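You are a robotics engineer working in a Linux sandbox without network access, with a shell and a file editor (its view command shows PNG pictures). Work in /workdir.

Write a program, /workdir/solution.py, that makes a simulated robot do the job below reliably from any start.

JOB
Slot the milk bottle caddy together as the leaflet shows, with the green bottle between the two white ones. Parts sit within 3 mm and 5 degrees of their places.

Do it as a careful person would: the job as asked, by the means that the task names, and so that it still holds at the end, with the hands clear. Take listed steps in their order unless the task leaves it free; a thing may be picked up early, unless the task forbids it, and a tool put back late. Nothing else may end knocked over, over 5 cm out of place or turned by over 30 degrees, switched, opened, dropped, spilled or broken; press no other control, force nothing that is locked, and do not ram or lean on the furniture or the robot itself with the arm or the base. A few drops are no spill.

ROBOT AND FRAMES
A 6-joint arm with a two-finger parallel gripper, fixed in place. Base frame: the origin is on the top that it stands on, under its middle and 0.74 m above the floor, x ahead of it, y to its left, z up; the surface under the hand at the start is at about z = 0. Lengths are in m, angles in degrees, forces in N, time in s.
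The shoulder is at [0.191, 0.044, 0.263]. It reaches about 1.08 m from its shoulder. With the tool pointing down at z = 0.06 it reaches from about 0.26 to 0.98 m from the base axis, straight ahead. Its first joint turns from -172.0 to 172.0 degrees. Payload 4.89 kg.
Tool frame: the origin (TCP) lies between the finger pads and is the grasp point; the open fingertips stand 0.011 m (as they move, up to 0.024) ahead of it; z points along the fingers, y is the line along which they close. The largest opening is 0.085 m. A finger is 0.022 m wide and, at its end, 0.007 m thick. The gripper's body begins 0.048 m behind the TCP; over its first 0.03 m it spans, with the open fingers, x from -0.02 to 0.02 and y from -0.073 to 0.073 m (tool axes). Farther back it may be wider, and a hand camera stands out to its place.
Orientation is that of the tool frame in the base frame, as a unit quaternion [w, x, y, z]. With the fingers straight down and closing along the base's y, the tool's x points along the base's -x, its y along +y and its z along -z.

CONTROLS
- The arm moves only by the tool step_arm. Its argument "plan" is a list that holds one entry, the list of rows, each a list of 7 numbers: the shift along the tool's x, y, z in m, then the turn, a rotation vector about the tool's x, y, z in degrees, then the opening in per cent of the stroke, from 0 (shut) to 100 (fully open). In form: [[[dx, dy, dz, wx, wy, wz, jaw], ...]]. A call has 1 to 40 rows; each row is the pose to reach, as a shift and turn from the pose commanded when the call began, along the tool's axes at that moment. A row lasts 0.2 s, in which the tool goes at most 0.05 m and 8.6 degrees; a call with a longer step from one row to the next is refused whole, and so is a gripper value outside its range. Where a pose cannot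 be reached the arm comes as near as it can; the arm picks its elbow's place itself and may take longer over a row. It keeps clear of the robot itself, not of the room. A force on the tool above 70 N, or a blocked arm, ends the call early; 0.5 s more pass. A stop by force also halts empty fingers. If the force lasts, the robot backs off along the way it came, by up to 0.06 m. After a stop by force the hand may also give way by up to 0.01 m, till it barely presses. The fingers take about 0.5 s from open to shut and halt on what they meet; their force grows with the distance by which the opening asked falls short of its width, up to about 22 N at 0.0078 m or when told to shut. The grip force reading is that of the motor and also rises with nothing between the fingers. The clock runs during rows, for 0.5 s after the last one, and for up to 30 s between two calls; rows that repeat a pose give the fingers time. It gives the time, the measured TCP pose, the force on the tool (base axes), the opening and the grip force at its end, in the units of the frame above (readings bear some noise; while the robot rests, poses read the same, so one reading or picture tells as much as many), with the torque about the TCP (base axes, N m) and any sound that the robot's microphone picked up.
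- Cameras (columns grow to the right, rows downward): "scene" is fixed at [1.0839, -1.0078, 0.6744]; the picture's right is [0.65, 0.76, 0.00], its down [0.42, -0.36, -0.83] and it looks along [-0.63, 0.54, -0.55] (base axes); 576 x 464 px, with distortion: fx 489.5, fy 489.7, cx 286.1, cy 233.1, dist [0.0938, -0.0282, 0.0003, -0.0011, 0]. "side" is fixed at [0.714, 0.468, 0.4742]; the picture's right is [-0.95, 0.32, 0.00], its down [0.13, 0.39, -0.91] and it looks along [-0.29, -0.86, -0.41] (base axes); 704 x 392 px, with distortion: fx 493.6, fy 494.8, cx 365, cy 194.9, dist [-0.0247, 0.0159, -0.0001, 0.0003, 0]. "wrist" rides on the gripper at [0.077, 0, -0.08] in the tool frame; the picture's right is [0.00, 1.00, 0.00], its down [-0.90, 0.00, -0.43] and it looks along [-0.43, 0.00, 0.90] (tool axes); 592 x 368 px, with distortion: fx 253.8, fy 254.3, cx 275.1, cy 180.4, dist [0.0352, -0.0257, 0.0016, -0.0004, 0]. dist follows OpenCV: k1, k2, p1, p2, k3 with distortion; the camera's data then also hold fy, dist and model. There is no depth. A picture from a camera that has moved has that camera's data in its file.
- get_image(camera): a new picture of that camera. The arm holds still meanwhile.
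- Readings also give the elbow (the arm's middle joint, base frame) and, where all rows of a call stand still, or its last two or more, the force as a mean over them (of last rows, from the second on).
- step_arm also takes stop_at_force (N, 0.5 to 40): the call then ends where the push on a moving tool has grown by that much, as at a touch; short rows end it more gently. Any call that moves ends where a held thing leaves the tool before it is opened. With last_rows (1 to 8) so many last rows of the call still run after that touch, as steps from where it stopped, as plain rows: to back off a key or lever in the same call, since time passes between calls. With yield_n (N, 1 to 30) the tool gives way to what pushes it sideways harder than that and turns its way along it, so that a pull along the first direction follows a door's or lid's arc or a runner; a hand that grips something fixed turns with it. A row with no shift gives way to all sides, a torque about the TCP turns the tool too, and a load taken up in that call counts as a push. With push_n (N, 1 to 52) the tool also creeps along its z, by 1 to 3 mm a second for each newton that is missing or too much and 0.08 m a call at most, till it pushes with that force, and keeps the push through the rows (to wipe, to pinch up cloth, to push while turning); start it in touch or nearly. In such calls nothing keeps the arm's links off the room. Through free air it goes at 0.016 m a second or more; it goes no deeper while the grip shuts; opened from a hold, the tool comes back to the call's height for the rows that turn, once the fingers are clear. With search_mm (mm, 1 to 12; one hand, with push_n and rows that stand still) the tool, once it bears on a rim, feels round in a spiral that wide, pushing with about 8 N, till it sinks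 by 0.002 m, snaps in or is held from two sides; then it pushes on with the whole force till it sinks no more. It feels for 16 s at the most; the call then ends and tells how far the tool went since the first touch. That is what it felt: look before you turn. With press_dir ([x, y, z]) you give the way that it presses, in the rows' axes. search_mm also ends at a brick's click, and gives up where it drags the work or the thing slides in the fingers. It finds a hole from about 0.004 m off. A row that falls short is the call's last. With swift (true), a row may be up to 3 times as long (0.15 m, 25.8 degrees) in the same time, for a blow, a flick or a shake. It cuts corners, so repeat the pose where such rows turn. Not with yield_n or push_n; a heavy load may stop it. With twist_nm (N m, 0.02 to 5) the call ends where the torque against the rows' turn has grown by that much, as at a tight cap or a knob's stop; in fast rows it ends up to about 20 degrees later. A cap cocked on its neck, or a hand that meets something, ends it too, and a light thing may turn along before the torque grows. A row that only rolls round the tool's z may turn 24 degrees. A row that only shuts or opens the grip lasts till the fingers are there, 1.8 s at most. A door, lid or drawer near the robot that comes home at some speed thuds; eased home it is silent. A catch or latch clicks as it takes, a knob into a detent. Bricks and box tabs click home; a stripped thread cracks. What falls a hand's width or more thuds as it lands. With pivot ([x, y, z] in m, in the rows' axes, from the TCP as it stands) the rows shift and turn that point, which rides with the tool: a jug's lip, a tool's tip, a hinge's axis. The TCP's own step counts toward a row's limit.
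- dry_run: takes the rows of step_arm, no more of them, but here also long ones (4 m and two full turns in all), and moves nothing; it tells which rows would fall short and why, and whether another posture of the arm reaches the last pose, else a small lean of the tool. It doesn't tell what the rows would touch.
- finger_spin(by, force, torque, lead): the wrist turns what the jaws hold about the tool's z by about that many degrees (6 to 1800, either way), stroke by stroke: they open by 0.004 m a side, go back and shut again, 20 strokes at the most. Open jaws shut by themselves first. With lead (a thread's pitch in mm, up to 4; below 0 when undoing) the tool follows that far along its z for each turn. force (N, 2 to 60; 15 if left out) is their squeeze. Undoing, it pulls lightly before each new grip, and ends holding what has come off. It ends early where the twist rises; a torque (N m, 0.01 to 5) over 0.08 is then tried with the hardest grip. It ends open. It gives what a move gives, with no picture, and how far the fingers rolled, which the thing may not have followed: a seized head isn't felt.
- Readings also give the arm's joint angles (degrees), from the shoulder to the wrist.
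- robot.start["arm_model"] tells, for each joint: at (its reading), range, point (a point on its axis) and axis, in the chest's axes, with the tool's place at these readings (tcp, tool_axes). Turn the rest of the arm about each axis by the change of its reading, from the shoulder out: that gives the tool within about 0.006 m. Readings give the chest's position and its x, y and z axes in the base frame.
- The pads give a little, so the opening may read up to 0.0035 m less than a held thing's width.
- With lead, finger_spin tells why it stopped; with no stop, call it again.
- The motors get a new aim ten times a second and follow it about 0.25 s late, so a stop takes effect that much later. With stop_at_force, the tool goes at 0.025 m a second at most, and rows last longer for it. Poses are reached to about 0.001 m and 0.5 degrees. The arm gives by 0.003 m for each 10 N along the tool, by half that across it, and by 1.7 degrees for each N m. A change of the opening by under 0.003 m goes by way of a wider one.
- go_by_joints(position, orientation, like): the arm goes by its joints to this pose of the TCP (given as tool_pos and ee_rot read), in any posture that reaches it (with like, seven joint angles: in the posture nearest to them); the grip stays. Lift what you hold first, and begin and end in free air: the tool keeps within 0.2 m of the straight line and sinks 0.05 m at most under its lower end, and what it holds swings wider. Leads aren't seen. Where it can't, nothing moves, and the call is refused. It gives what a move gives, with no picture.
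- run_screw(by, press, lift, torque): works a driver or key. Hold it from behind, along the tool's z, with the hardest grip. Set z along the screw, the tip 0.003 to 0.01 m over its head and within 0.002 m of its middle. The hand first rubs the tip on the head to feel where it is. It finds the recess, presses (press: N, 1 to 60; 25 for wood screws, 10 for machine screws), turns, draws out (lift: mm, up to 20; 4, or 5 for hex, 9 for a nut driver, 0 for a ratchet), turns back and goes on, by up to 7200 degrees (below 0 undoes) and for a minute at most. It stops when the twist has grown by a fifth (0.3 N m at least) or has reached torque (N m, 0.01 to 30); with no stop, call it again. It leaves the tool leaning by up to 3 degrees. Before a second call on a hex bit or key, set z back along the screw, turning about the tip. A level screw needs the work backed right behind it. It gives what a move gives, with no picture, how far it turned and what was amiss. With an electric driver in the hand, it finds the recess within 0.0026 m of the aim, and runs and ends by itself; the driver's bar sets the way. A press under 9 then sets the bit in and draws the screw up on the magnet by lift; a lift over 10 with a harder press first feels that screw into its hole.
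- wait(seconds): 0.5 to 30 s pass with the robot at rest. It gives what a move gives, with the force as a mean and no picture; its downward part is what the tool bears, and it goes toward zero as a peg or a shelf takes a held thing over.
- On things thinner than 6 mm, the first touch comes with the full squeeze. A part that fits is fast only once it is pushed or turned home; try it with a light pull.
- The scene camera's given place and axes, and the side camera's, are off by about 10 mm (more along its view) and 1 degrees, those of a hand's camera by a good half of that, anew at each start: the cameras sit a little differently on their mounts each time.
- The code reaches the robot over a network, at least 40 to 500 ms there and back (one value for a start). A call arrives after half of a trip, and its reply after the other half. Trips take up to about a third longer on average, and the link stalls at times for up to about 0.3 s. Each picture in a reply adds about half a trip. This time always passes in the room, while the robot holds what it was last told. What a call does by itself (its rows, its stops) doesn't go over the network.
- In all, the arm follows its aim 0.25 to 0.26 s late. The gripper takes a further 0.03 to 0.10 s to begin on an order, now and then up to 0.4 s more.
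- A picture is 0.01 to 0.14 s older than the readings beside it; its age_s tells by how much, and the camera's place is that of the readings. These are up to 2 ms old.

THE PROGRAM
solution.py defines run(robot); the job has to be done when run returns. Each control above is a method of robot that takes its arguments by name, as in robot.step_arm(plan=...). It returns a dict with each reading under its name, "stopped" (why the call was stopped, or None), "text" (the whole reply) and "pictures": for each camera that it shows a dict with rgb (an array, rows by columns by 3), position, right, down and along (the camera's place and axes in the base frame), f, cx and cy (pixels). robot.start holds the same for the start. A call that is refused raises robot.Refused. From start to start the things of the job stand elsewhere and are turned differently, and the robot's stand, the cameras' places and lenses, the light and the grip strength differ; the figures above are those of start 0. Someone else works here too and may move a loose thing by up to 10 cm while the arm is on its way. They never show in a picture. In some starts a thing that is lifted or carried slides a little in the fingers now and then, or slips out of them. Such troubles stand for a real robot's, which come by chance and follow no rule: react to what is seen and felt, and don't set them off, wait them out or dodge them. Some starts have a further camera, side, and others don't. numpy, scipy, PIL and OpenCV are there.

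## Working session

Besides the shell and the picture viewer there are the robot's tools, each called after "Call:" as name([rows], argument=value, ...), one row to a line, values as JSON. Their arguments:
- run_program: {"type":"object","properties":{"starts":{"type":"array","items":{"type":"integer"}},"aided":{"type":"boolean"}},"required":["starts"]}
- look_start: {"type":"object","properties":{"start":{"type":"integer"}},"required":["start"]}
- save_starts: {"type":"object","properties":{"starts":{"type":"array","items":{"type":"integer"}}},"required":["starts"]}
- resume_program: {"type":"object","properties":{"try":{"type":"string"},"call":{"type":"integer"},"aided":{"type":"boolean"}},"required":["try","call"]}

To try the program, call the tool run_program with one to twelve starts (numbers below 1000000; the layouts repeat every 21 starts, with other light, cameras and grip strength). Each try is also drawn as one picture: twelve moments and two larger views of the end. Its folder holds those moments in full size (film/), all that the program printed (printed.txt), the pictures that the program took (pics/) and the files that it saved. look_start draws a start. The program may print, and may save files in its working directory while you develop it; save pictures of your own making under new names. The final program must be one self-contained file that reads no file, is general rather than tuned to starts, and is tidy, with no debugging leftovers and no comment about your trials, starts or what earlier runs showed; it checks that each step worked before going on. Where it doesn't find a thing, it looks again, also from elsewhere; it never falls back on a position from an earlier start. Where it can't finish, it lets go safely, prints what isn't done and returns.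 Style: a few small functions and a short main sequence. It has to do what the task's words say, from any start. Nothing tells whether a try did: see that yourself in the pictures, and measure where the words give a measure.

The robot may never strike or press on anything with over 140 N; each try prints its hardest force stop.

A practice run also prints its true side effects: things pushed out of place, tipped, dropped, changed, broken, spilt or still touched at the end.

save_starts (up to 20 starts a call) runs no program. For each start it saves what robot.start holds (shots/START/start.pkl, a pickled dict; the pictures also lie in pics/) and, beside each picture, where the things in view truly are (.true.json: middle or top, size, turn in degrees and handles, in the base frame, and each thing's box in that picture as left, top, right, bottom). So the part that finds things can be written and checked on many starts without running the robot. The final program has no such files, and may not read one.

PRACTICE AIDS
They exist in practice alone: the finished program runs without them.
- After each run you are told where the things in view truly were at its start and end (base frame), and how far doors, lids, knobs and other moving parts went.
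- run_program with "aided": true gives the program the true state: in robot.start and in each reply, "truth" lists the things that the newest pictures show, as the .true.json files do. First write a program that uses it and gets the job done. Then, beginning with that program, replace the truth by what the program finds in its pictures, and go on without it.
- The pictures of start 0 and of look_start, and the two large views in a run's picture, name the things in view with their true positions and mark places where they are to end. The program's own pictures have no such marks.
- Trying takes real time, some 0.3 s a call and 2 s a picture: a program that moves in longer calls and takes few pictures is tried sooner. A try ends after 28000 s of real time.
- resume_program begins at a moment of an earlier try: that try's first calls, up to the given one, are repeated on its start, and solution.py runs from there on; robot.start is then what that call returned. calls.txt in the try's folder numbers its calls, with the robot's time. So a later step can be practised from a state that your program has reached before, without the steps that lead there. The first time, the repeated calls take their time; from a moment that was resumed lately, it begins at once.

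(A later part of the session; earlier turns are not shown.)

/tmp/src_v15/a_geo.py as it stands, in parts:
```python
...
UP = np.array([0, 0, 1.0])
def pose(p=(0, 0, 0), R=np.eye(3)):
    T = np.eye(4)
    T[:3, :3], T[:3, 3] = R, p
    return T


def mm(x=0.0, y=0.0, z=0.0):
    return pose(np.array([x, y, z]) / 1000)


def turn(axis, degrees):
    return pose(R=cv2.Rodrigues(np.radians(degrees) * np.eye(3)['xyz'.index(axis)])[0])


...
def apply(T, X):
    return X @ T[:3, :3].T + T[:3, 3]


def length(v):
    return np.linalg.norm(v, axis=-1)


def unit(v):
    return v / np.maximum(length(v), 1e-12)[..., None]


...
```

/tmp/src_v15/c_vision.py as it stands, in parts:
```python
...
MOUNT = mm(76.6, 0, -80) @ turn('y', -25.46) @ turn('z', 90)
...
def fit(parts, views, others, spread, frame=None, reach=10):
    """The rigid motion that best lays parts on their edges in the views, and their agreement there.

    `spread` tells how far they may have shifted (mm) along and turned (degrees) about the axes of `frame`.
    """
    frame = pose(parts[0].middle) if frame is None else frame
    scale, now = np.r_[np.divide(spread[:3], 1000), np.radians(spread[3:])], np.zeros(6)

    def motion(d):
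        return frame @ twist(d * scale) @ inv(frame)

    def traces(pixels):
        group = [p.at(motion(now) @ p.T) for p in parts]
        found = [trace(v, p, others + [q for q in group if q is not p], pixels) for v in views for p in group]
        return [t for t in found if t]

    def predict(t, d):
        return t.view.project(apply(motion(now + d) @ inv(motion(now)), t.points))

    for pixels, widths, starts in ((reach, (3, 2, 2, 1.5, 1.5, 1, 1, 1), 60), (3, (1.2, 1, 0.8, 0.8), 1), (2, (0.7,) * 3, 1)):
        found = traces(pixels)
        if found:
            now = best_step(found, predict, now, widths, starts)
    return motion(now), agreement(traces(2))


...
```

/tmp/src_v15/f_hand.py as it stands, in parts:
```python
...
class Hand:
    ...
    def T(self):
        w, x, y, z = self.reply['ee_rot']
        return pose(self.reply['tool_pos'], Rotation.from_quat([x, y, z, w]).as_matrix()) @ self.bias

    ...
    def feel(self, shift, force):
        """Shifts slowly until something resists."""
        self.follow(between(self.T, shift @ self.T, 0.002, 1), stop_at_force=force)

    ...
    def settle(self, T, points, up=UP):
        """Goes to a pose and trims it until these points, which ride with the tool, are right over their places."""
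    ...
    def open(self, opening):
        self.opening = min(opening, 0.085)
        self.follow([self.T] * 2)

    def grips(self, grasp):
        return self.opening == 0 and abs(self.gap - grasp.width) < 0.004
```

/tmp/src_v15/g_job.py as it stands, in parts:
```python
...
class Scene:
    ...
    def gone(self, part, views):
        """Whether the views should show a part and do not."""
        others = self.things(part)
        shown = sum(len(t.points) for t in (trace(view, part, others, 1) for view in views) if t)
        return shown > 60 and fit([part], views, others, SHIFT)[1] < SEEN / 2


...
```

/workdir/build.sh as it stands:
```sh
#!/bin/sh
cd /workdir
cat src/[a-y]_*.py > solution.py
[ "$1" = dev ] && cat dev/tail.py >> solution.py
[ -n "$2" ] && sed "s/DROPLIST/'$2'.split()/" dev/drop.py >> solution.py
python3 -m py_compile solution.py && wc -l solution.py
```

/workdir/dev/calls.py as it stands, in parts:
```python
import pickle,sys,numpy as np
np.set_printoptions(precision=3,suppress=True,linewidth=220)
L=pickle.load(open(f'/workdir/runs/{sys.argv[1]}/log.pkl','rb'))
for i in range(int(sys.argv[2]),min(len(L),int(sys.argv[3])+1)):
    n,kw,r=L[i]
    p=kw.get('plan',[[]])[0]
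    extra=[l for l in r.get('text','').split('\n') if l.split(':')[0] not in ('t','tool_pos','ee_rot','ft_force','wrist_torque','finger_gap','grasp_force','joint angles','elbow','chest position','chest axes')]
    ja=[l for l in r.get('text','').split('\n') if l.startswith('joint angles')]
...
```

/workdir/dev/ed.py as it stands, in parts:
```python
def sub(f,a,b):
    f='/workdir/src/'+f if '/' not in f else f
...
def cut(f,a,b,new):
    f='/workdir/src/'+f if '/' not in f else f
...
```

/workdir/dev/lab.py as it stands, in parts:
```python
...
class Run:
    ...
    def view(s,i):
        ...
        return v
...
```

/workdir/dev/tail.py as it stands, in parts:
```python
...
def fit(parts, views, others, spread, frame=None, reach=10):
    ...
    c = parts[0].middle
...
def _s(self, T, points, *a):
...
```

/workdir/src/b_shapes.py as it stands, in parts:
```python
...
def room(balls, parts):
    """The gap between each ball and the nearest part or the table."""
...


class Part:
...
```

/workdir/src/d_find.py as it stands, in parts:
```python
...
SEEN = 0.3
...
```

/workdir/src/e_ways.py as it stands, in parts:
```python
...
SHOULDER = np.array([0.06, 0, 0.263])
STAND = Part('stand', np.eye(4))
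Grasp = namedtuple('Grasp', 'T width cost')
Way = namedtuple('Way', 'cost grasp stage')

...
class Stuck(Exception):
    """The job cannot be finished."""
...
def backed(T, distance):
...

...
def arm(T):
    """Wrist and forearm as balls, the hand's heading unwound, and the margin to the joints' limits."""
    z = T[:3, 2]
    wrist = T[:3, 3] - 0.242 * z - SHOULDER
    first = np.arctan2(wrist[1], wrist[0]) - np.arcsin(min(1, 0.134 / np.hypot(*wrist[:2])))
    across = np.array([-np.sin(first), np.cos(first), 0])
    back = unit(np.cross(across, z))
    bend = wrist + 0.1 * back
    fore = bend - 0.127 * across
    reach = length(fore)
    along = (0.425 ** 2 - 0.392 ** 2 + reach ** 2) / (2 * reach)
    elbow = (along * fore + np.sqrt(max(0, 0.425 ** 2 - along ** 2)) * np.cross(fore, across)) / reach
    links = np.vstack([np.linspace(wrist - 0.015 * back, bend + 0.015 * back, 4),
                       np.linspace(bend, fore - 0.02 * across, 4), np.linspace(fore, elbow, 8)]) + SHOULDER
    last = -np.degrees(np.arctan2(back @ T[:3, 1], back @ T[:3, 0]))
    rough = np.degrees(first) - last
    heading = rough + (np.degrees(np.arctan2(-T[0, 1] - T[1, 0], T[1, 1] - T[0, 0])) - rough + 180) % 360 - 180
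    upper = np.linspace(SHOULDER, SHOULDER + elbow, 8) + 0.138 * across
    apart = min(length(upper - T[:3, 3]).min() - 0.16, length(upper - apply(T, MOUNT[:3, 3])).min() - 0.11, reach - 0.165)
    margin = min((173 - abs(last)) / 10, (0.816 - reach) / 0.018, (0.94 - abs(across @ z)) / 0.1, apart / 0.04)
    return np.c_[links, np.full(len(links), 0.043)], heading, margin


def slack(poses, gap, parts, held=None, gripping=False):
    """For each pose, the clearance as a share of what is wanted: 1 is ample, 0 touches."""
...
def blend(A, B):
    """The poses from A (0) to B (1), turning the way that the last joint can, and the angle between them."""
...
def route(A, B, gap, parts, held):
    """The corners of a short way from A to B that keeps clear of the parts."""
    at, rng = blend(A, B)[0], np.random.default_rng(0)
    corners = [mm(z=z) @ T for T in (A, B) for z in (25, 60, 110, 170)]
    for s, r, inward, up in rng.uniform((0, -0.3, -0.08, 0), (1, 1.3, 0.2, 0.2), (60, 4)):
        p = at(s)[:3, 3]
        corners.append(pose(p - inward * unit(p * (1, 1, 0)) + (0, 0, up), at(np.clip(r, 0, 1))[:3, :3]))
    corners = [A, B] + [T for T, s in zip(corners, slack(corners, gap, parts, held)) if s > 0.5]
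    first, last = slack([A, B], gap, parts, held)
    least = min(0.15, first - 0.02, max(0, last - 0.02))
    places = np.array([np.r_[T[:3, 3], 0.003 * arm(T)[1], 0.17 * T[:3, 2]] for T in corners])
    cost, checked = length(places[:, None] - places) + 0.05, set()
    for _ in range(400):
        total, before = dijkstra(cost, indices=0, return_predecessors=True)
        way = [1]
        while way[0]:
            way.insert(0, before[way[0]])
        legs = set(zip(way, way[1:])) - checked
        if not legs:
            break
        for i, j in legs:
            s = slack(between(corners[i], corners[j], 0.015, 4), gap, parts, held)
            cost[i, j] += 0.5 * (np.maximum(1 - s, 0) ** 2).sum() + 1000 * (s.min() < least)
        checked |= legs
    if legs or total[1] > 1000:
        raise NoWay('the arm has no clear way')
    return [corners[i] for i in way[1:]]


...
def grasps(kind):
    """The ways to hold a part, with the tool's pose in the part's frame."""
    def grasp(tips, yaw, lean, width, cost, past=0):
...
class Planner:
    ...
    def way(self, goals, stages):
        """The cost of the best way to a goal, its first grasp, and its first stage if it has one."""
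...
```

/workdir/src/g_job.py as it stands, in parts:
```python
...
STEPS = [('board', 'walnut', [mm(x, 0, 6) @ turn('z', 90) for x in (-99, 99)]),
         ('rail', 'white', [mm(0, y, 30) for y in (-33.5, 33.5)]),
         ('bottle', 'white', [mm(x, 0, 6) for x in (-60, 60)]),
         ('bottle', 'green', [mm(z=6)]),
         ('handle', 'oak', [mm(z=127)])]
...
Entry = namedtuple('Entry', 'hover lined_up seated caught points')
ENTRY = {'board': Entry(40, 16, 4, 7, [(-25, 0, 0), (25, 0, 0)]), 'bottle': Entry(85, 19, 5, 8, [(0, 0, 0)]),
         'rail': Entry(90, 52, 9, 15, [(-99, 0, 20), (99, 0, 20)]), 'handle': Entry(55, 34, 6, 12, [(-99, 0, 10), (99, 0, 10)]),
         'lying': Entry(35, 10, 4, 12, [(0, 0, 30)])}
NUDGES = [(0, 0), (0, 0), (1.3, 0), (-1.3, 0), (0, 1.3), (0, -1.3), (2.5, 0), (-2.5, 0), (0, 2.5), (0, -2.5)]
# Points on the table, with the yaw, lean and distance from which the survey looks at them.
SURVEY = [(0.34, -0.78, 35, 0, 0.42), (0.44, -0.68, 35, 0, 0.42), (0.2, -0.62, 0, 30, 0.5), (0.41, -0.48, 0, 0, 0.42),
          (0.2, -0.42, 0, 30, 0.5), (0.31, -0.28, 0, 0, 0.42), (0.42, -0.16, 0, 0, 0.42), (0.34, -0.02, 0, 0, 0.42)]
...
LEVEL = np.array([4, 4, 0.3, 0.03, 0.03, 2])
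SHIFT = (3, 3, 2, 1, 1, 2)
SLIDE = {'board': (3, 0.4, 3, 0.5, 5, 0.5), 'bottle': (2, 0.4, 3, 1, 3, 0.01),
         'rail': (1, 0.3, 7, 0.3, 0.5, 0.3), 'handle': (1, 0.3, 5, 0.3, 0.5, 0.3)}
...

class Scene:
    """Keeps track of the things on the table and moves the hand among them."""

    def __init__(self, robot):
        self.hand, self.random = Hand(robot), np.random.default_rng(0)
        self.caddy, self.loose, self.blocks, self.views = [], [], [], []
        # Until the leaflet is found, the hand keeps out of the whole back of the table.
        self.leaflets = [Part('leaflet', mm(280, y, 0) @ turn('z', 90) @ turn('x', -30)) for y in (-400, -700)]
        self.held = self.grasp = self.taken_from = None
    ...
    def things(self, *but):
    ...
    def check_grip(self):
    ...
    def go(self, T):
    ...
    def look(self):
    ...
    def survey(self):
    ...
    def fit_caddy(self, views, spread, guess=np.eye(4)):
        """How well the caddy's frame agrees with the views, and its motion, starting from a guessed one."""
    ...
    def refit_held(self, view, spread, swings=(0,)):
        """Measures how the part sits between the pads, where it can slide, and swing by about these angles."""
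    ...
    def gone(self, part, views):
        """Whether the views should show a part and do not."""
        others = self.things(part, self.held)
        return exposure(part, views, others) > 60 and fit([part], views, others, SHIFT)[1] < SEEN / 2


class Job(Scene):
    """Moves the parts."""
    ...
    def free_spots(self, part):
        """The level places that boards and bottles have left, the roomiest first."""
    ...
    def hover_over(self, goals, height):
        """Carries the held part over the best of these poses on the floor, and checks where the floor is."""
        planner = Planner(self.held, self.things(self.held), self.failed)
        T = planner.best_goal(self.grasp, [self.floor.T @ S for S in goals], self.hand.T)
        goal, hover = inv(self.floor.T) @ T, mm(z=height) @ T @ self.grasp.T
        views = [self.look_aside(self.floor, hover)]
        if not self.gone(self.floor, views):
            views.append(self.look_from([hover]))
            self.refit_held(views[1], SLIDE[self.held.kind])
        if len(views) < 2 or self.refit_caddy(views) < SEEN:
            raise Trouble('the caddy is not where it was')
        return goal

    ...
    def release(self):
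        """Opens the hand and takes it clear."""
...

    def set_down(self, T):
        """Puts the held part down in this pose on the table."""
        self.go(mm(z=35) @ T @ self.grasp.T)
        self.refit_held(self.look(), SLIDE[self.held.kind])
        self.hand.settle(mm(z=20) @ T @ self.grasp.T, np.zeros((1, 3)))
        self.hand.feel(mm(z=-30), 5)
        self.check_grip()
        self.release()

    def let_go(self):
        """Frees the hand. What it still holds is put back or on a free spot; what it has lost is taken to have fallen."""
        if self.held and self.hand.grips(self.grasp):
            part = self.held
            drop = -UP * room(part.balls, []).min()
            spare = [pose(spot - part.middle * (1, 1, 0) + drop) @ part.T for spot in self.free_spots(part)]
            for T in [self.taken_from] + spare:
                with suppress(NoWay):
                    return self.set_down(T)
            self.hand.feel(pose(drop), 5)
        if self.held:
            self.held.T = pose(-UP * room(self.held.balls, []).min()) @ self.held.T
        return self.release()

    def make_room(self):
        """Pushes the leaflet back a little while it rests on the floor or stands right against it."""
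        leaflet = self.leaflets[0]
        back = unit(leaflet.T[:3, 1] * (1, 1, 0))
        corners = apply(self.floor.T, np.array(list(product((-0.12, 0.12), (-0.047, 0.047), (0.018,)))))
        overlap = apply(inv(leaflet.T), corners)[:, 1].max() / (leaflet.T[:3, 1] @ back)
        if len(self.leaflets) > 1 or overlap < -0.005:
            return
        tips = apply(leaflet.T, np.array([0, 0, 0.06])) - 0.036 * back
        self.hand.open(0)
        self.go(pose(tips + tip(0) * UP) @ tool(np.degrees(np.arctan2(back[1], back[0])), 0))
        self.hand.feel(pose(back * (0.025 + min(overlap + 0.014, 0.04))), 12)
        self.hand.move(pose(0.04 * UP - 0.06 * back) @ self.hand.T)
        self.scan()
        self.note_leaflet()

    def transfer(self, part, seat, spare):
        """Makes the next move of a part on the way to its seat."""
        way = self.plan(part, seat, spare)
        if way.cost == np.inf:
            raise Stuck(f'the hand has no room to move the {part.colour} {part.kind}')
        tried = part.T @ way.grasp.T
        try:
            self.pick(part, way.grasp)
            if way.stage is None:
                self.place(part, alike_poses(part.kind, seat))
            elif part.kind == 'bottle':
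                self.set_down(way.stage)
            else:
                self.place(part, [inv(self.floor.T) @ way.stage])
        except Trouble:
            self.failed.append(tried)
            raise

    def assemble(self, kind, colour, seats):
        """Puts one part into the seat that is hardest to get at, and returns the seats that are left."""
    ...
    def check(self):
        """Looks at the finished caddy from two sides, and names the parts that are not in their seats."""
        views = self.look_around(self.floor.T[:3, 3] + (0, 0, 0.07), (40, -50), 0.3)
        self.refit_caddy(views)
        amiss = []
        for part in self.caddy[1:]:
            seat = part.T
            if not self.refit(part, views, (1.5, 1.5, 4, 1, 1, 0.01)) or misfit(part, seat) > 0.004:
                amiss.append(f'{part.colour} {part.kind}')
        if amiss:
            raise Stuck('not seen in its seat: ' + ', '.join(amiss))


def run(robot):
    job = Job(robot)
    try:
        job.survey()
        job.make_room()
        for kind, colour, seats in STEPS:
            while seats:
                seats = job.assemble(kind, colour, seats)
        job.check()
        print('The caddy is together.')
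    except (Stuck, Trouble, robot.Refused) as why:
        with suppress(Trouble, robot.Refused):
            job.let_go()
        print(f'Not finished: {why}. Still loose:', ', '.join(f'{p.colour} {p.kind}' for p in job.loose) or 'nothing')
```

View /tmp/m1.png

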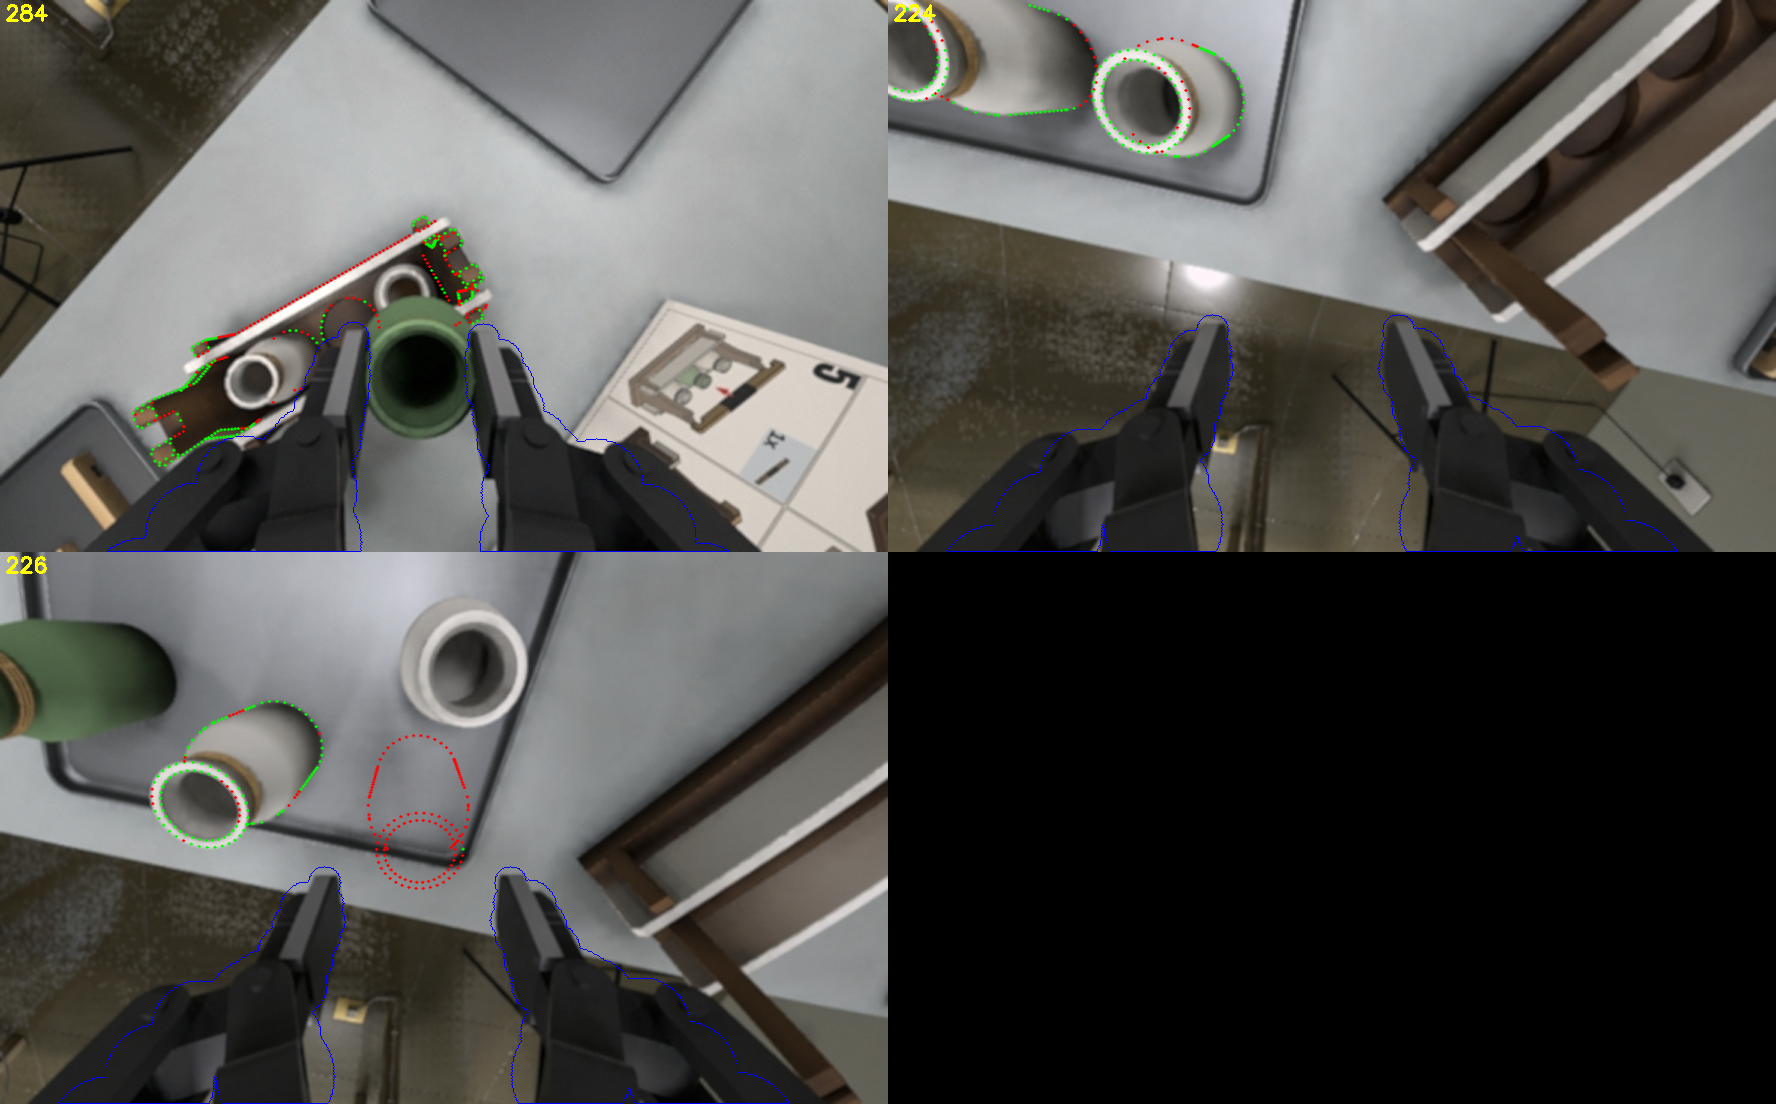

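```bash
cd /workdir; export OMP_NUM_THREADS=1; python3 dev/calls.py 019_start27 298 314; python3 - <<'E'
exec(open('/workdir/dev/lab.py').read())
A=Run('019_start27')
parts=A.parts(306) if 306 in A.st else A.parts(max(i for i in A.st if i<=310))
r=A.L[311][2]; w,x,y,z=r['ee_rot']; H=pose(r['tool_pos'],Rotation.from_quat([x,y,z,w]).as_matrix())
g=[p for p in parts if p.colour=='green'][0]
G=grasps('bottle')[74]; hover=backed(g.T@G.T,45)
print(H,hover,arm(H)[1:],arm(hover)[1:],slack([H,hover],0.051,parts))
print(g.T)
try: print(route(H,hover,0.051,parts,None))
except Exception as e: print(e)
heading=turn('z', arm(hover)[1])
poses=[heading @ mm(*shift) @ inv(heading) @ hover for shift in product((-70, 0, 70), (-110, -60, 60, 110), (20, 70))]
print(slack(poses,0.051,parts))
for P in poses[:6]:
    try: print(len(route(H,P,0.051,parts,None)))
    except Exception as e: print(e)
E
```

```text
298 get_image 0  {'camera': 'wrist'} -> None None None None None  
299 step_arm 11 [  0.06   -0.121   0.034 -29.802   0.052  52.225  53.882] {} -> 578.3 [0.3999, -0.554, 0.2319] [-0.226, 0.462, 0.849, 0.121] 0.0459 [0.2, -0.8, 0.7]  [-68.2, 42.7, 0.0, 59.8, 73.3, 95.6, -9.6] ["joints allow a turn about the tool's z of: [180.0, -160.0]"]
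300 get_image 0  {'camera': 'wrist'} -> None None None None None  
301 step_arm 22 [  -0.216   -0.034   -0.124   64.561    0.072 -112.761   53.882] {} -> 588.3 [0.5054, -0.7818, 0.232] [-0.208, -0.574, 0.778, -0.15] 0.0459 [0.5, 0.5, 0.1]  [-63.6, 53.9, 0.0, 52.2, 128.4, 110.2, -140.4] ["joints allow a turn about the tool's z of: [310.0, -30.0]"]
302 get_image 0  {'camera': 'wrist'} -> None None None None None  
303 step_arm 1 [-0.001 -0.001 -0.001  0.215  0.318 -0.1   53.882] {} -> 590.2 [0.5065, -0.781, 0.232] [-0.211, -0.573, 0.777, -0.153] 0.0459 [0.5, 0.5, -0.2]  [-63.3, 53.8, 0.0, 52.7, 129.1, 110.6, -140.2] ["joints allow a turn about the tool's z of: [310.0, -30.0]"]
304 get_image 0  {'camera': 'wrist'} -> None None None None None  
305 step_arm 7 [ -0.041   0.158  -0.075 -11.304  -0.073  19.475  53.882] {} -> 605.1 [0.3783, -0.6607, 0.2802] [-0.235, -0.413, 0.873, -0.111] 0.0459 [-0.2, -0.5, 0.2]  [-66.3, 31.8, 0.0, 82.3, 128.8, 116.6, -120.3] ["joints allow a turn about the tool's z of: [290.0, -50.0]"]
306 step_arm 25 [  0.024   0.032   0.051 -72.436   0.005 125.02   53.882] {} -> 611.0 [0.3236, -0.6795, 0.2453] [-0.18, 0.706, 0.658, 0.19] 0.0459 [-0.1, 0.2, 0.0]  [-81.4, 55.9, 0.0, 33.6, 59.8, 83.9, 11.0] ["joints allow a turn about the tool's z of: [160.0, -180.0]"]
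307 step_arm 1 [ 0.001 -0.002 -0.001 -3.166 -0.232  4.718 53.882] {} -> 612.3 [0.3224, -0.6788, 0.2475] [-0.166, 0.738, 0.624, 0.197] 0.0459 [0.2, 0.3, -1.0]  [-82.4, 53.8, 0.0, 37.5, 62.6, 81.4, 15.0] ["joints allow a turn about the tool's z of: [160.0, -190.0]"]
308 step_arm 10 [ -0.013   0.131   0.004 -26.966   0.201  46.777  53.882] {} -> 615.2 [0.4497, -0.7108, 0.2381] [-0.06, 0.94, 0.22, 0.255] 0.0459 [0.5, 0.4, 0.1]  [-79.4, 49.1, 0.0, 52.5, 92.4, 60.9, 71.9] ["joints allow a turn about the tool's z of: [100.0, -240.0]"]
309 step_arm 8 [ -0.17    0.114  -0.093 -16.868  -0.28   28.813  53.882] {} -> 617.9 [0.3279, -0.898, 0.231] [0.017, 0.964, -0.06, 0.26] 0.0459 [-0.6, -0.1, -0.1]  [-89.1, 67.7, 0.0, 21.1, 93.5, 60.1, 99.2] ["joints allow a turn about the tool's z of: [70.0, -270.0]"]
310 get_image 0  {'camera': 'wrist'} -> None None None None None  
311 step_arm 2 [ 0.  0. -0. -0.  0.  0. 60.] {} -> 624.8 [0.3279, -0.898, 0.2315] [0.018, 0.964, -0.059, 0.26] 0.0515 [-0.1, 0.2, 0.0]  [-89.1, 67.7, 0.0, 21.2, 93.6, 60.2, 99.2] ['mean force: [0.09, 0.05, -0.16]', "joints allow a turn about the tool's z of: [70.0, -270.0]"]
312 step_arm 2 [ 0.    -0.    -0.     0.    -0.    -0.    74.706] {} -> 656.4 [0.3279, -0.898, 0.2315] [0.018, 0.964, -0.059, 0.26] 0.0638 [-0.1, -0.1, -0.5]  [-89.1, 67.7, 0.0, 21.2, 93.6, 60.2, 99.2] ['mean force: [-0.19, -0.02, 0.0]', "joints allow a turn about the tool's z of: [70.0, -270.0]"]
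313 step_arm 6 [ 0.023  0.    -0.039  0.     0.    -0.    74.706] {} -> 658.5 [0.3279, -0.8969, 0.2771] [0.018, 0.964, -0.059, 0.26] 0.0638 [0.4, -0.1, 0.3]  [-89.1, 68.9, 0.0, 12.0, 85.7, 60.2, 99.2] ["joints allow a turn about the tool's z of: [70.0, -270.0]"]
314 step_arm 11 [  0.019  -0.323   0.039  16.643   0.126 -28.521  74.706] {} -> 663.5 [0.4031, -0.5806, 0.2515] [-0.057, 0.941, 0.217, 0.255] 0.0638 [0.3, -0.1, 0.0]  [-81.2, 28.8, 0.0, 85.0, 104.1, 61.2, 70.3] ["joints allow a turn about the tool's z of: [100.0, -240.0]"]
[[ 0.86 -0.12  0.5   0.33]
 [-0.1  -0.99 -0.07 -0.9 ]
 [ 0.5   0.   -0.86  0.23]
 [ 0.    0.    0.    1.  ]] [[-0.   -1.   -0.    0.47]
 [-0.86  0.   -0.51 -0.91]
 [ 0.51 -0.   -0.86  0.16]
 [ 0.    0.    0.    1.  ]] (np.float64(-187.0046464089874), np.float64(0.737857606732944)) (np.float64(89.79835359334993), np.float64(0.9389231795903157)) [0.74 0.94]
[[ 1.    0.   -0.    0.47]
 [-0.    1.    0.01 -0.92]
 [ 0.   -0.01  1.    0.01]
 [ 0.    0.    0.    1.  ]]
the arm has no clear way
[-4.94 -5.24 -3.56 -3.87 -0.71 -1.03  0.23 -0.06 -1.63 -1.95 -0.16 -0.49  0.6   0.6   0.31  0.31  1.61  1.26  1.42  1.42  0.72  0.72  0.4   0.4 ]
the arm has no clear way
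the arm has no clear way
the arm has no clear way
the arm has no clear way
the arm has no clear way
the arm has no clear way
```

```bash
cd /workdir; export OMP_NUM_THREADS=1; cat > /tmp/r1.py <<'E'
exec(open('/workdir/dev/lab.py').read())
A=Run('019_start27')
parts=A.parts(max(i for i in A.st if i<=310))
r=A.L[311][2]; w,x,y,z=r['ee_rot']; H=pose(r['tool_pos'],Rotation.from_quat([x,y,z,w]).as_matrix())
g=[p for p in parts if p.colour=='green'][0]
G=grasps('bottle')[74]; hover=backed(g.T@G.T,45)
at,_=blend(H,hover)
for inward in (0,0.1,0.2,0.3):
  for up in (0,0.1):
    Ts=[pose(np.array([0.4,-0.9,0.2])*(1,1,1)-inward*unit(np.array([.4,-.9,0]))+(0,0,up),at(s)[:3,:3]) for s in np.linspace(0,1,13)]
    print(inward,up,slack(Ts,0.051,parts).round(1), )
print(np.round([arm(T)[1] for T in Ts]))
n=[0]; _s=slack
def slack(*a,**k):
    n[0]+=1; return _s(*a,**k)
t=time.time()
try: print(route(H,hover,0.051,parts,None))
except Exception as e: print(e)
print(n,time.time()-t)
E
python3 /tmp/r1.py
```

```text
0 0 [  0.2  -2.7  -5.7  -8.3 -10.1 -10.7 -10.2  -8.6  -6.1  -3.2  -0.4   1.8   0.6]
0 0.1 [ -1.1  -4.   -7.1  -9.7 -11.4 -12.  -11.5  -9.9  -7.4  -4.4  -1.6   0.7   0.6]
0.1 0 [ 3.4  2.7 -0.4 -2.9 -4.6 -5.2 -4.7 -3.1 -0.6  2.4  4.8  2.9  0.5]
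0.1 0.1 [ 3.1  1.2 -1.9 -4.4 -6.1 -6.7 -6.2 -4.5 -2.   1.   3.8  2.9  0.5]
0.2 0 [2.  2.4 3.1 2.4 0.8 0.2 0.8 2.4 4.7 4.3 3.9 2.8 0.3]
0.2 0.1 [ 1.7  2.1  2.9  0.7 -0.9 -1.4 -0.9  0.8  3.3  4.   3.4  2.8  0.3]
0.3 0 [1.1 1.3 1.8 2.4 3.1 3.6 3.8 3.8 3.6 3.3 3.  2.6 0.1]
0.3 0.1 [1.2 1.2 1.5 2.2 2.9 3.4 3.6 3.5 3.2 2.9 2.6 2.3 0.1]
[-187. -164. -141. -118.  -95.  -72.  -49.  -26.   -2.   21.   44.   67.   90.]
the arm has no clear way
[211] 8.114630460739136
```

```bash
cd /workdir; export OMP_NUM_THREADS=1; cat dev/ed.py; cat > /tmp/r2.py <<'E'
exec(open('/workdir/dev/lab.py').read())
out=[]
for d in sorted(glob.glob('/workdir/runs/01[5-9]_*')):
    try: R=Run(d.split('/')[-1])
    except Exception as e: continue
    # aside views: views with a held part used in a two-view caddy fit
    seen=set()
    for f in R.fits:
        if f[1][0][0]=='floor' and f[2] and f[2][0] in R.st and R.st[f[2][0]][2] and (len(f[2])==2 or len(f[1])==1 and f[4]==SHIFT) and f[2][0] not in seen:
            i=f[2][0]; seen.add(i); v=R.view(i); ps=R.parts(i); h=R.st[i][2]
            ps=[p for p in ps if not (p.kind==h[0] and np.allclose(p.T,h[2],atol=1e-3))]
            fl=ps[0]; frame=[fl]+[p for p in ps[1:3] if p.kind=='board' and length((inv(fl.T)@p.T)[:3,3])<0.11 and p.T[2,2]>.9]
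            rest=[p for p in ps if p not in frame]
            a=fit(frame,[v],rest,LEVEL)[1]; b=fit([fl],[v],ps[1:],SHIFT)[1]
            c=fit([p.at(mm(30,25)@p.T) for p in frame],[v],rest,LEVEL)[1]
            out.append((round(a,2),round(b,2),round(c,2),d[-12:],i,h[0]))
out.sort(); print(len(out)); [print(o) for o in out[:8]]; print(sorted(o[2] for o in out)[-8:]); print(sorted(o[1] for o in out)[:8])
E
python3 /tmp/r2.py
```

```text
def sub(f,a,b):
    f='/workdir/src/'+f if '/' not in f else f
    s=open(f).read(); assert s.count(a)==1,(f,a,s.count(a)); open(f,'w').write(s.replace(a,b))
def cut(f,a,b,new):
    f='/workdir/src/'+f if '/' not in f else f
    s=open(f).read(); assert s.count(a)==1,(f,a,s.count(a)); i=s.index(a); j=s.index(b,i) if b else len(s); open(f,'w').write(s[:i]+new+s[j:])Traceback (most recent call last):
  File "/tmp/r2.py", line 9, in <module>
    if f[1][0][0]=='floor' and f[2] and f[2][0] in R.st and R.st[f[2][0]][2] and (len(f[2])==2 or len(f[1])==1 and f[4]==SHIFT) and f[2][0] not in seen:
                                                                                                                   ^^^^^^^^^^^
ValueError: The truth value of an array with more than one element is ambiguous. Use a.any() or a.all()
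```

```bash
cd /workdir; export OMP_NUM_THREADS=1; sed -i 's/f\[4\]==SHIFT/tuple(f[4])==SHIFT/' /tmp/r2.py; python3 /tmp/r2.py
```

```text
174
(0.0, 0.0, 0.0, 's/015_start7', 407, 'bottle')
(0.0, 0.0, 0.0, 's/016_start9', 390, 'bottle')
(0.0, 0.0, 0.0, 's/016_start9', 436, 'bottle')
(0.0, 0.0, 0.0, 's/016_start9', 468, 'bottle')
(0.0, 0.0, 0.0, 's/016_start9', 497, 'bottle')
(0.0, 0.0, 0.0, 's/016_start9', 526, 'bottle')
(0.0, 0.0, 0.0, 's/016_start9', 555, 'bottle')
(np.float64(0.03), np.float64(0.04), np.float64(0.05), 's/018_start0', 318, 'bottle')
[np.float64(0.35), np.float64(0.35), np.float64(0.36), np.float64(0.36), np.float64(0.36), np.float64(0.37), np.float64(0.37), np.float64(0.41)]
[0.0, 0.0, 0.0, 0.0, 0.0, 0.0, 0.0, 0.0]
```

```bash
cd /workdir; export OMP_NUM_THREADS=1; sed -i 's/out\[:8\]\]/out[7:22]]/; s/round(a,2),round(b,2),round(c,2)/round(float(a),2),round(float(b),2),round(float(c),2)/' /tmp/r2.py; python3 /tmp/r2.py
```

```text
174
(0.03, 0.04, 0.05, 's/018_start0', 318, 'bottle')
(0.04, 0.05, 0.0, 's/016_start7', 313, 'bottle')
(0.24, 0.0, 0.05, '/015_start12', 368, 'bottle')
(0.24, 0.66, 0.08, 's/015_start7', 453, 'bottle')
(0.26, 0.68, 0.08, 's/015_start7', 470, 'bottle')
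(0.28, 0.59, 0.05, 's/015_start7', 487, 'bottle')
(0.29, 0.0, 0.07, 's/015_start7', 333, 'bottle')
(0.31, 0.28, 0.06, '/016_start15', 463, 'bottle')
(0.37, 0.33, 0.04, '/019_start30', 285, 'bottle')
(0.37, 0.38, 0.09, '/018_start25', 242, 'bottle')
(0.37, 0.4, 0.05, 's/016_start9', 62, 'board')
(0.38, 0.1, 0.05, '/019_start27', 284, 'bottle')
(0.38, 0.23, 0.08, 's/019_start0', 272, 'bottle')
(0.38, 0.39, 0.05, '/016_start15', 506, 'handle')
(0.39, 0.34, 0.03, '/019_start30', 346, 'handle')
[0.35, 0.35, 0.36, 0.36, 0.36, 0.37, 0.37, 0.41]
[0.0, 0.0, 0.0, 0.0, 0.0, 0.0, 0.0, 0.0]
```

```bash
cd /workdir; export OMP_NUM_THREADS=1; python3 - <<'E'
exec(open('dev/ed.py').read())
sub('g_job.py',"        if not self.gone(self.floor, views):\n","        if self.fit_caddy(views, LEVEL)[0] > SEEN / 2:\n")
sub('g_job.py',"        others = self.things(part, self.held)\n        return exposure","        others = self.things(part)\n        return exposure")
sub('e_ways.py',"""    corners = [mm(z=z) @ T for T in (A, B) for z in (25, 60, 110, 170)]
""","""    corners = [mm(z=z) @ T for T in (A, B) for z in (25, 60, 110, 170)]
    corners += [pose(hub, T[:3, :3]) for T in (A, B) for hub in HUBS]
""")
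sub('e_ways.py',"""STAND = Part('stand', np.eye(4))
""","""STAND = Part('stand', np.eye(4))
HUBS = [(0.45, -0.25, 0.32), (0.45, -0.45, 0.28), (0.36, -0.58, 0.32)]  # where the arm turns the hand with ease
""")
E
python3 /tmp/r1.py | tail -22
```

```text
0 0 [  0.2  -2.7  -5.7  -8.3 -10.1 -10.7 -10.2  -8.6  -6.1  -3.2  -0.4   1.8   0.6]
0 0.1 [ -1.1  -4.   -7.1  -9.7 -11.4 -12.  -11.5  -9.9  -7.4  -4.4  -1.6   0.7   0.6]
0.1 0 [ 3.4  2.7 -0.4 -2.9 -4.6 -5.2 -4.7 -3.1 -0.6  2.4  4.8  2.9  0.5]
0.1 0.1 [ 3.1  1.2 -1.9 -4.4 -6.1 -6.7 -6.2 -4.5 -2.   1.   3.8  2.9  0.5]
0.2 0 [2.  2.4 3.1 2.4 0.8 0.2 0.8 2.4 4.7 4.3 3.9 2.8 0.3]
0.2 0.1 [ 1.7  2.1  2.9  0.7 -0.9 -1.4 -0.9  0.8  3.3  4.   3.4  2.8  0.3]
0.3 0 [1.1 1.3 1.8 2.4 3.1 3.6 3.8 3.8 3.6 3.3 3.  2.6 0.1]
0.3 0.1 [1.2 1.2 1.5 2.2 2.9 3.4 3.6 3.5 3.2 2.9 2.6 2.3 0.1]
[-187. -164. -141. -118.  -95.  -72.  -49.  -26.   -2.   21.   44.   67.   90.]
[array([[ 0.86, -0.12,  0.5 ,  0.36],
       [-0.1 , -0.99, -0.07, -0.58],
       [ 0.5 ,  0.  , -0.86,  0.32],
       [ 0.  ,  0.  ,  0.  ,  1.  ]]), array([[-0.86,  0.06, -0.5 ,  0.33],
       [ 0.05,  1.  ,  0.03, -0.73],
       [ 0.51,  0.  , -0.86,  0.2 ],
       [ 0.  ,  0.  ,  0.  ,  1.  ]]), array([[-0.  , -1.  , -0.  ,  0.47],
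       [-0.86,  0.  , -0.51, -0.91],
       [ 0.51, -0.  , -0.86,  0.16],
       [ 0.  ,  0.  ,  0.  ,  1.  ]])]
[209] 7.981855630874634
```

```bash
cd /workdir; grep -n "if swings(part, T)" -A8 src/g_job.py; awk 'length>120{print FILENAME": "FNR": "length}' src/*.py; python3 -m pyflakes --version 2>&1 | head -1; cat src/[a-y]_*.py > /tmp/s.py; python3 - <<'E'
import re,ast
s=open('/tmp/s.py').read()
t=ast.parse(s)
names=set()
for n in ast.walk(t):
    if isinstance(n,(ast.FunctionDef,ast.ClassDef)): names.add(n.name)
    if isinstance(n,ast.alias): names.add(n.asname or n.name)
for n in t.body:
    if isinstance(n,ast.Assign):
        for x in n.targets: names.add(x.id)
for n in sorted(names):
    if len(re.findall(r'\b'+n+r'\b',s))<2: print('unused',n)
E
```

```text
293:        if swings(part, T):
294-            self.move(mm(z=90) @ hand.T, 0.008)
295-            self.refit_held(self.look(), SLIDE['bottle'], range(-60, 61, 6))
296-        else:
297-            self.refit_held(self.look(), (1.5, 0.3, 0.3, 0.2, 0.3, 0.3))
298-            self.move(mm(z=30) @ hand.T, 0.008)
299-
300-    def hover_over(self, goals, height):
301-        """Carries the held part over the best of these poses on the floor, and checks where the floor is."""
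src/c_vision.py: 142: 126
src/e_ways.py: 60: 122
src/g_job.py: 15: 128
src/g_job.py: 364: 122
python3.13: No module named pyflakes
unused run
```

```bash
cd /workdir; export OMP_NUM_THREADS=1; cp -r src /tmp/src_v19; python3 - <<'E'
exec(open('dev/ed.py').read())
sub('c_vision.py',"""    for pixels, widths, starts in ((reach, (3, 2, 2, 1.5, 1.5, 1, 1, 1), 60), (3, (1.2, 1, 0.8, 0.8), 1), (2, (0.7,) * 3, 1)):
""","""    rounds = (reach, (3, 2, 2, 1.5, 1.5, 1, 1, 1), 60), (3, (1.2, 1, 0.8, 0.8), 1), (2, (0.7, 0.7, 0.7), 1)
    for pixels, widths, starts in rounds:
""")
sub('e_ways.py',"""    apart = min(length(upper - T[:3, 3]).min() - 0.16, length(upper - apply(T, MOUNT[:3, 3])).min() - 0.11, reach - 0.165)
""","""    camera = apply(T, MOUNT[:3, 3])
    apart = min(length(upper - T[:3, 3]).min() - 0.16, length(upper - camera).min() - 0.11, reach - 0.165)
""")
cut('g_job.py',"ENTRY = {","NUDGES","""ENTRY = {'board': Entry(40, 16, 4, 7, [(-25, 0, 0), (25, 0, 0)]),
         'rail': Entry(90, 52, 9, 15, [(-99, 0, 20), (99, 0, 20)]),
         'bottle': Entry(85, 19, 5, 8, [(0, 0, 0)]),
         'handle': Entry(55, 34, 6, 12, [(-99, 0, 10), (99, 0, 10)]),
         'lying': Entry(35, 10, 4, 12, [(0, 0, 30)])}
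""")
cut('g_job.py',"    def set_down(self, T):","    def make_room",'''    def set_down(self, T):
        """Brings the held part to rest in this pose."""
        self.go(mm(z=35) @ T @ self.grasp.T)
        self.refit_held(self.look(), SLIDE[self.held.kind])
        self.hand.settle(mm(z=20) @ T @ self.grasp.T, np.zeros((1, 3)))
        self.hand.feel(mm(z=-30), 5)
        self.check_grip()

    def put_back(self, part):
        """Brings the held part to rest where it came from, else on a free spot, else on what is below it."""
        spare = [pose(spot - part.middle * (1, 1, 0)) @ fall(part) @ part.T for spot in self.free_spots(part)]
        for T in [self.taken_from] + spare:
            with suppress(NoWay):
                self.set_down(T)
                return
        self.hand.feel(fall(part), 5)
        self.check_grip()

    def let_go(self):
        """Frees the hand safely. What it has lost is taken to have fallen straight down."""
        if self.held and self.hand.grips(self.grasp):
            self.put_back(self.held)
        elif self.held:
            self.held.T = fall(self.held) @ self.held.T
        self.release()

''')
sub('g_job.py',"""                self.set_down(way.stage)
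""","""                self.set_down(way.stage)
                self.release()
""")
sub('g_job.py',"""class Scene:""",'''def fall(part):
    """The shift that brings a part straight down to the table."""
    return pose(-UP * room(part.balls, []).min())


class Scene:''')
sub('g_job.py',"""        \"\"\"How well the caddy's frame agrees with the views, and its motion, starting from a guessed one.\"\"\"""","""        \"\"\"How well the floor and its end boards agree with the views, and their motion from a guessed one on.\"\"\"""")
cut('g_job.py',"def run(robot):",None,'''def run(robot):
    job = Job(robot)
    try:
        job.survey()
        job.make_room()
        for kind, colour, seats in STEPS:
            while seats:
                seats = job.assemble(kind, colour, seats)
        job.check()
        print('The caddy is together.')
    except (Stuck, Trouble, robot.Refused) as why:
        job.give_up(why)
''')
sub('g_job.py',"""            raise Stuck('not seen in its seat: ' + ', '.join(amiss))
""","""            raise Stuck('not seen in its seat: ' + ', '.join(amiss))

    def give_up(self, why):
        for _ in range(3):
            with suppress(Trouble, self.hand.robot.Refused):
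                self.let_go()
                break
        left = [f'{colour} {kind}' for kind, colour, seats in STEPS for _ in seats][len(self.caddy[1:]):]
        print(f'Not finished: {why}. Parts not put in:', ', '.join(left) or 'none')
""")
E
awk 'length>120{print FILENAME": "FNR": "length}' src/*.py; ./build.sh dev "rail bottle board handle"
```

```text
1421 solution.py
```

Call:
run_program(starts=[22,24,26], aided=true)

```text
start 22: the program ran to its end; ended at 1157 s after 577 calls; force stops 0; side effects: none; picture: runs/020_start22/film.png
truly, at the start (base frame, m): caddy floor middle [0.365, -0.35, 0.009], turned 143.0 degrees; caddy end board middle [0.331, -0.831, 0.01], turned 85.0 degrees; caddy side rail middle [0.405, -0.073, 0.024], turned -172.0 degrees; caddy end board middle [0.342, -0.704, 0.01], turned 85.0 degrees; caddy side rail middle [0.397, -0.013, 0.024], turned -172.0 degrees; caddy handle middle [0.414, -0.14, 0.015], turned -172.0 degrees; white milk bottle middle [0.488, -0.687, 0.054], turned -114.0 degrees; green milk bottle middle [0.46, -0.859, 0.054], turned 22.0 degrees; white milk bottle middle [0.492, -0.782, 0.054], turned 175.0 degrees; caddy rail tray middle [0.403, -0.053, 0.009], turned 98.0 degrees
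truly, at the end (base frame, m): caddy floor middle [0.357, -0.367, 0.009], turned 143.0 degrees; caddy end board middle [0.276, -0.312, 0.091], turned 54.0 degrees; caddy side rail middle [0.376, -0.345, 0.062], turned 143.0 degrees; caddy end board middle [0.435, -0.432, 0.091], turned -126.0 degrees; caddy side rail middle [0.336, -0.399, 0.062], turned 143.0 degrees; caddy handle middle [0.43, -0.254, 0.006], turned -19.0 degrees; white milk bottle middle [0.405, -0.405, 0.056], turned 79.0 degrees; green milk bottle middle [0.357, -0.368, 0.056], turned 13.0 degrees; white milk bottle middle [0.309, -0.332, 0.056], turned 168.0 degrees; caddy board tray middle [0.397, -0.773, 0.007], turned 85.0 degrees; tin lantern roof middle [0.276, -1.241, 0.013], turned 180.0 degrees; flameless votive middle [0.174, -1.23, 0.033], turned 180.0 degrees
Trying again: the board slipped out of the fingers.
Trying again: the rail slipped out of the fingers.
Trying again: the bottle slipped out of the fingers.
Trying again: the bottle is not where it was.
Trying again: the handle slipped out of the fingers.
Trying again: the caddy is not where it was.
STUCK the hand has no room to move the oak handle
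Not finished: not seen in its seat: walnut board, walnut board, white rail, white rail, white bottle, white bottle, green bottle. Parts not put in: oak handle
calls 578 t 1157 cpu 216

start 24: the program ran to its end; ended at 810 s after 501 calls; force stops 0; side effects: none; picture: runs/020_start24/film.png
truly, at the start (base frame, m): caddy floor middle [0.317, -0.443, 0.009], turned 29.0 degrees; caddy end board middle [0.344, -0.87, 0.01], turned 86.0 degrees; caddy side rail middle [0.418, -0.155, 0.024], turned -174.0 degrees; caddy end board middle [0.352, -0.742, 0.01], turned 86.0 degrees; caddy side rail middle [0.412, -0.095, 0.024], turned -174.0 degrees; caddy handle middle [0.406, -0.041, 0.015], turned -161.0 degrees; white milk bottle middle [0.495, -0.557, 0.05], turned -122.0 degrees; green milk bottle middle [0.498, -0.901, 0.054], turned 176.0 degrees; white milk bottle middle [0.505, -0.719, 0.054], turned 42.0 degrees; caddy leaflet middle [0.051, -0.502, 0.133], turned 98.0 degrees
truly, at the end (base frame, m): caddy floor middle [0.317, -0.444, 0.009], turned 29.0 degrees; caddy end board middle [0.404, -0.395, 0.079], turned -60.0 degrees; caddy side rail middle [0.343, -0.123, 0.019], turned 179.0 degrees; caddy end board middle [0.231, -0.492, 0.079], turned 120.0 degrees; caddy side rail middle [0.301, -0.414, 0.05], turned -151.0 degrees; caddy handle middle [0.317, -0.442, 0.15], turned -151.0 degrees; white milk bottle middle [0.265, -0.473, 0.056], turned 147.0 degrees; green milk bottle middle [0.317, -0.443, 0.056], turned -169.0 degrees; white milk bottle middle [0.37, -0.415, 0.056], turned 72.0 degrees; caddy board tray middle [0.409, -0.81, 0.007], turned 86.0 degrees; caddy leaflet middle [0.051, -0.502,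 0.133], turned 98.0 degrees
Trying again: the board slipped out of the fingers.
Trying again: the rail slipped out of the fingers.
STUCK the hand has no room to move the white rail
Trying again: the bottle slipped out of the fingers.
Trying again: the handle slipped out of the fingers.
Trying again: the handle is not where it was.
Trying again: the handle is not where it was.
Trying again: the handle is not where it was.
STUCK the hand has no room to move the oak handle
Not finished: not seen in its seat: green bottle. Parts not put in: green bottle, oak handle
calls 502 t 810 cpu 143

start 26: the program ran to its end; ended at 885 s after 514 calls; force stops 0; side effects: none; picture: runs/020_start26/film.png
truly, at the start (base frame, m): caddy floor middle [0.401, -0.447, 0.009], turned -15.0 degrees; caddy end board middle [0.359, -0.877, 0.01], turned 95.0 degrees; caddy side rail middle [0.408, -0.135, 0.024], turned 179.0 degrees; caddy end board middle [0.347, -0.75, 0.01], turned 95.0 degrees; caddy side rail middle [0.409, -0.075, 0.024], turned 179.0 degrees; caddy handle middle [0.36, -0.293, 0.011], turned 5.0 degrees; white milk bottle middle [0.449, -0.599, 0.05], turned -161.0 degrees; green milk bottle middle [0.516, -0.883, 0.054], turned -175.0 degrees; white milk bottle middle [0.522, -0.743, 0.054], turned -23.0 degrees; caddy leaflet middle [0.044, -0.493, 0.133], turned 103.0 degrees
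truly, at the end (base frame, m): caddy floor middle [0.4, -0.447, 0.009], turned -16.0 degrees; caddy end board middle [0.304, -0.42, 0.079], turned 74.0 degrees; caddy side rail middle [0.409, -0.415, 0.05], turned 164.0 degrees; caddy end board middle [0.495, -0.474, 0.079], turned -106.0 degrees; caddy side rail middle [0.39, -0.479, 0.05], turned 164.0 degrees; caddy handle middle [0.363, -0.371, 0.006], turned -13.0 degrees; white milk bottle middle [0.458, -0.463, 0.056], turned -165.0 degrees; green milk bottle middle [0.4, -0.447, 0.056], turned -76.0 degrees; white milk bottle middle [0.342, -0.431, 0.056], turned -23.0 degrees; caddy board tray middle [0.414, -0.808, 0.007], turned 95.0 degrees
Trying again: the board slipped out of the fingers.
Trying again: stopped in row 4: the held thing left the tool; the commanded pose is now the measured one.
Trying again: the rail slipped out of the fingers.
Trying again: the bottle slipped out of the fingers.
Trying again: stopped in row 8: the held thing left the tool; the commanded pose is now the measured one.
Trying again: the handle slipped out of the fingers.
STUCK the hand has no room to move the oak handle
The caddy is together.
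calls 515 t 885 cpu 139
```

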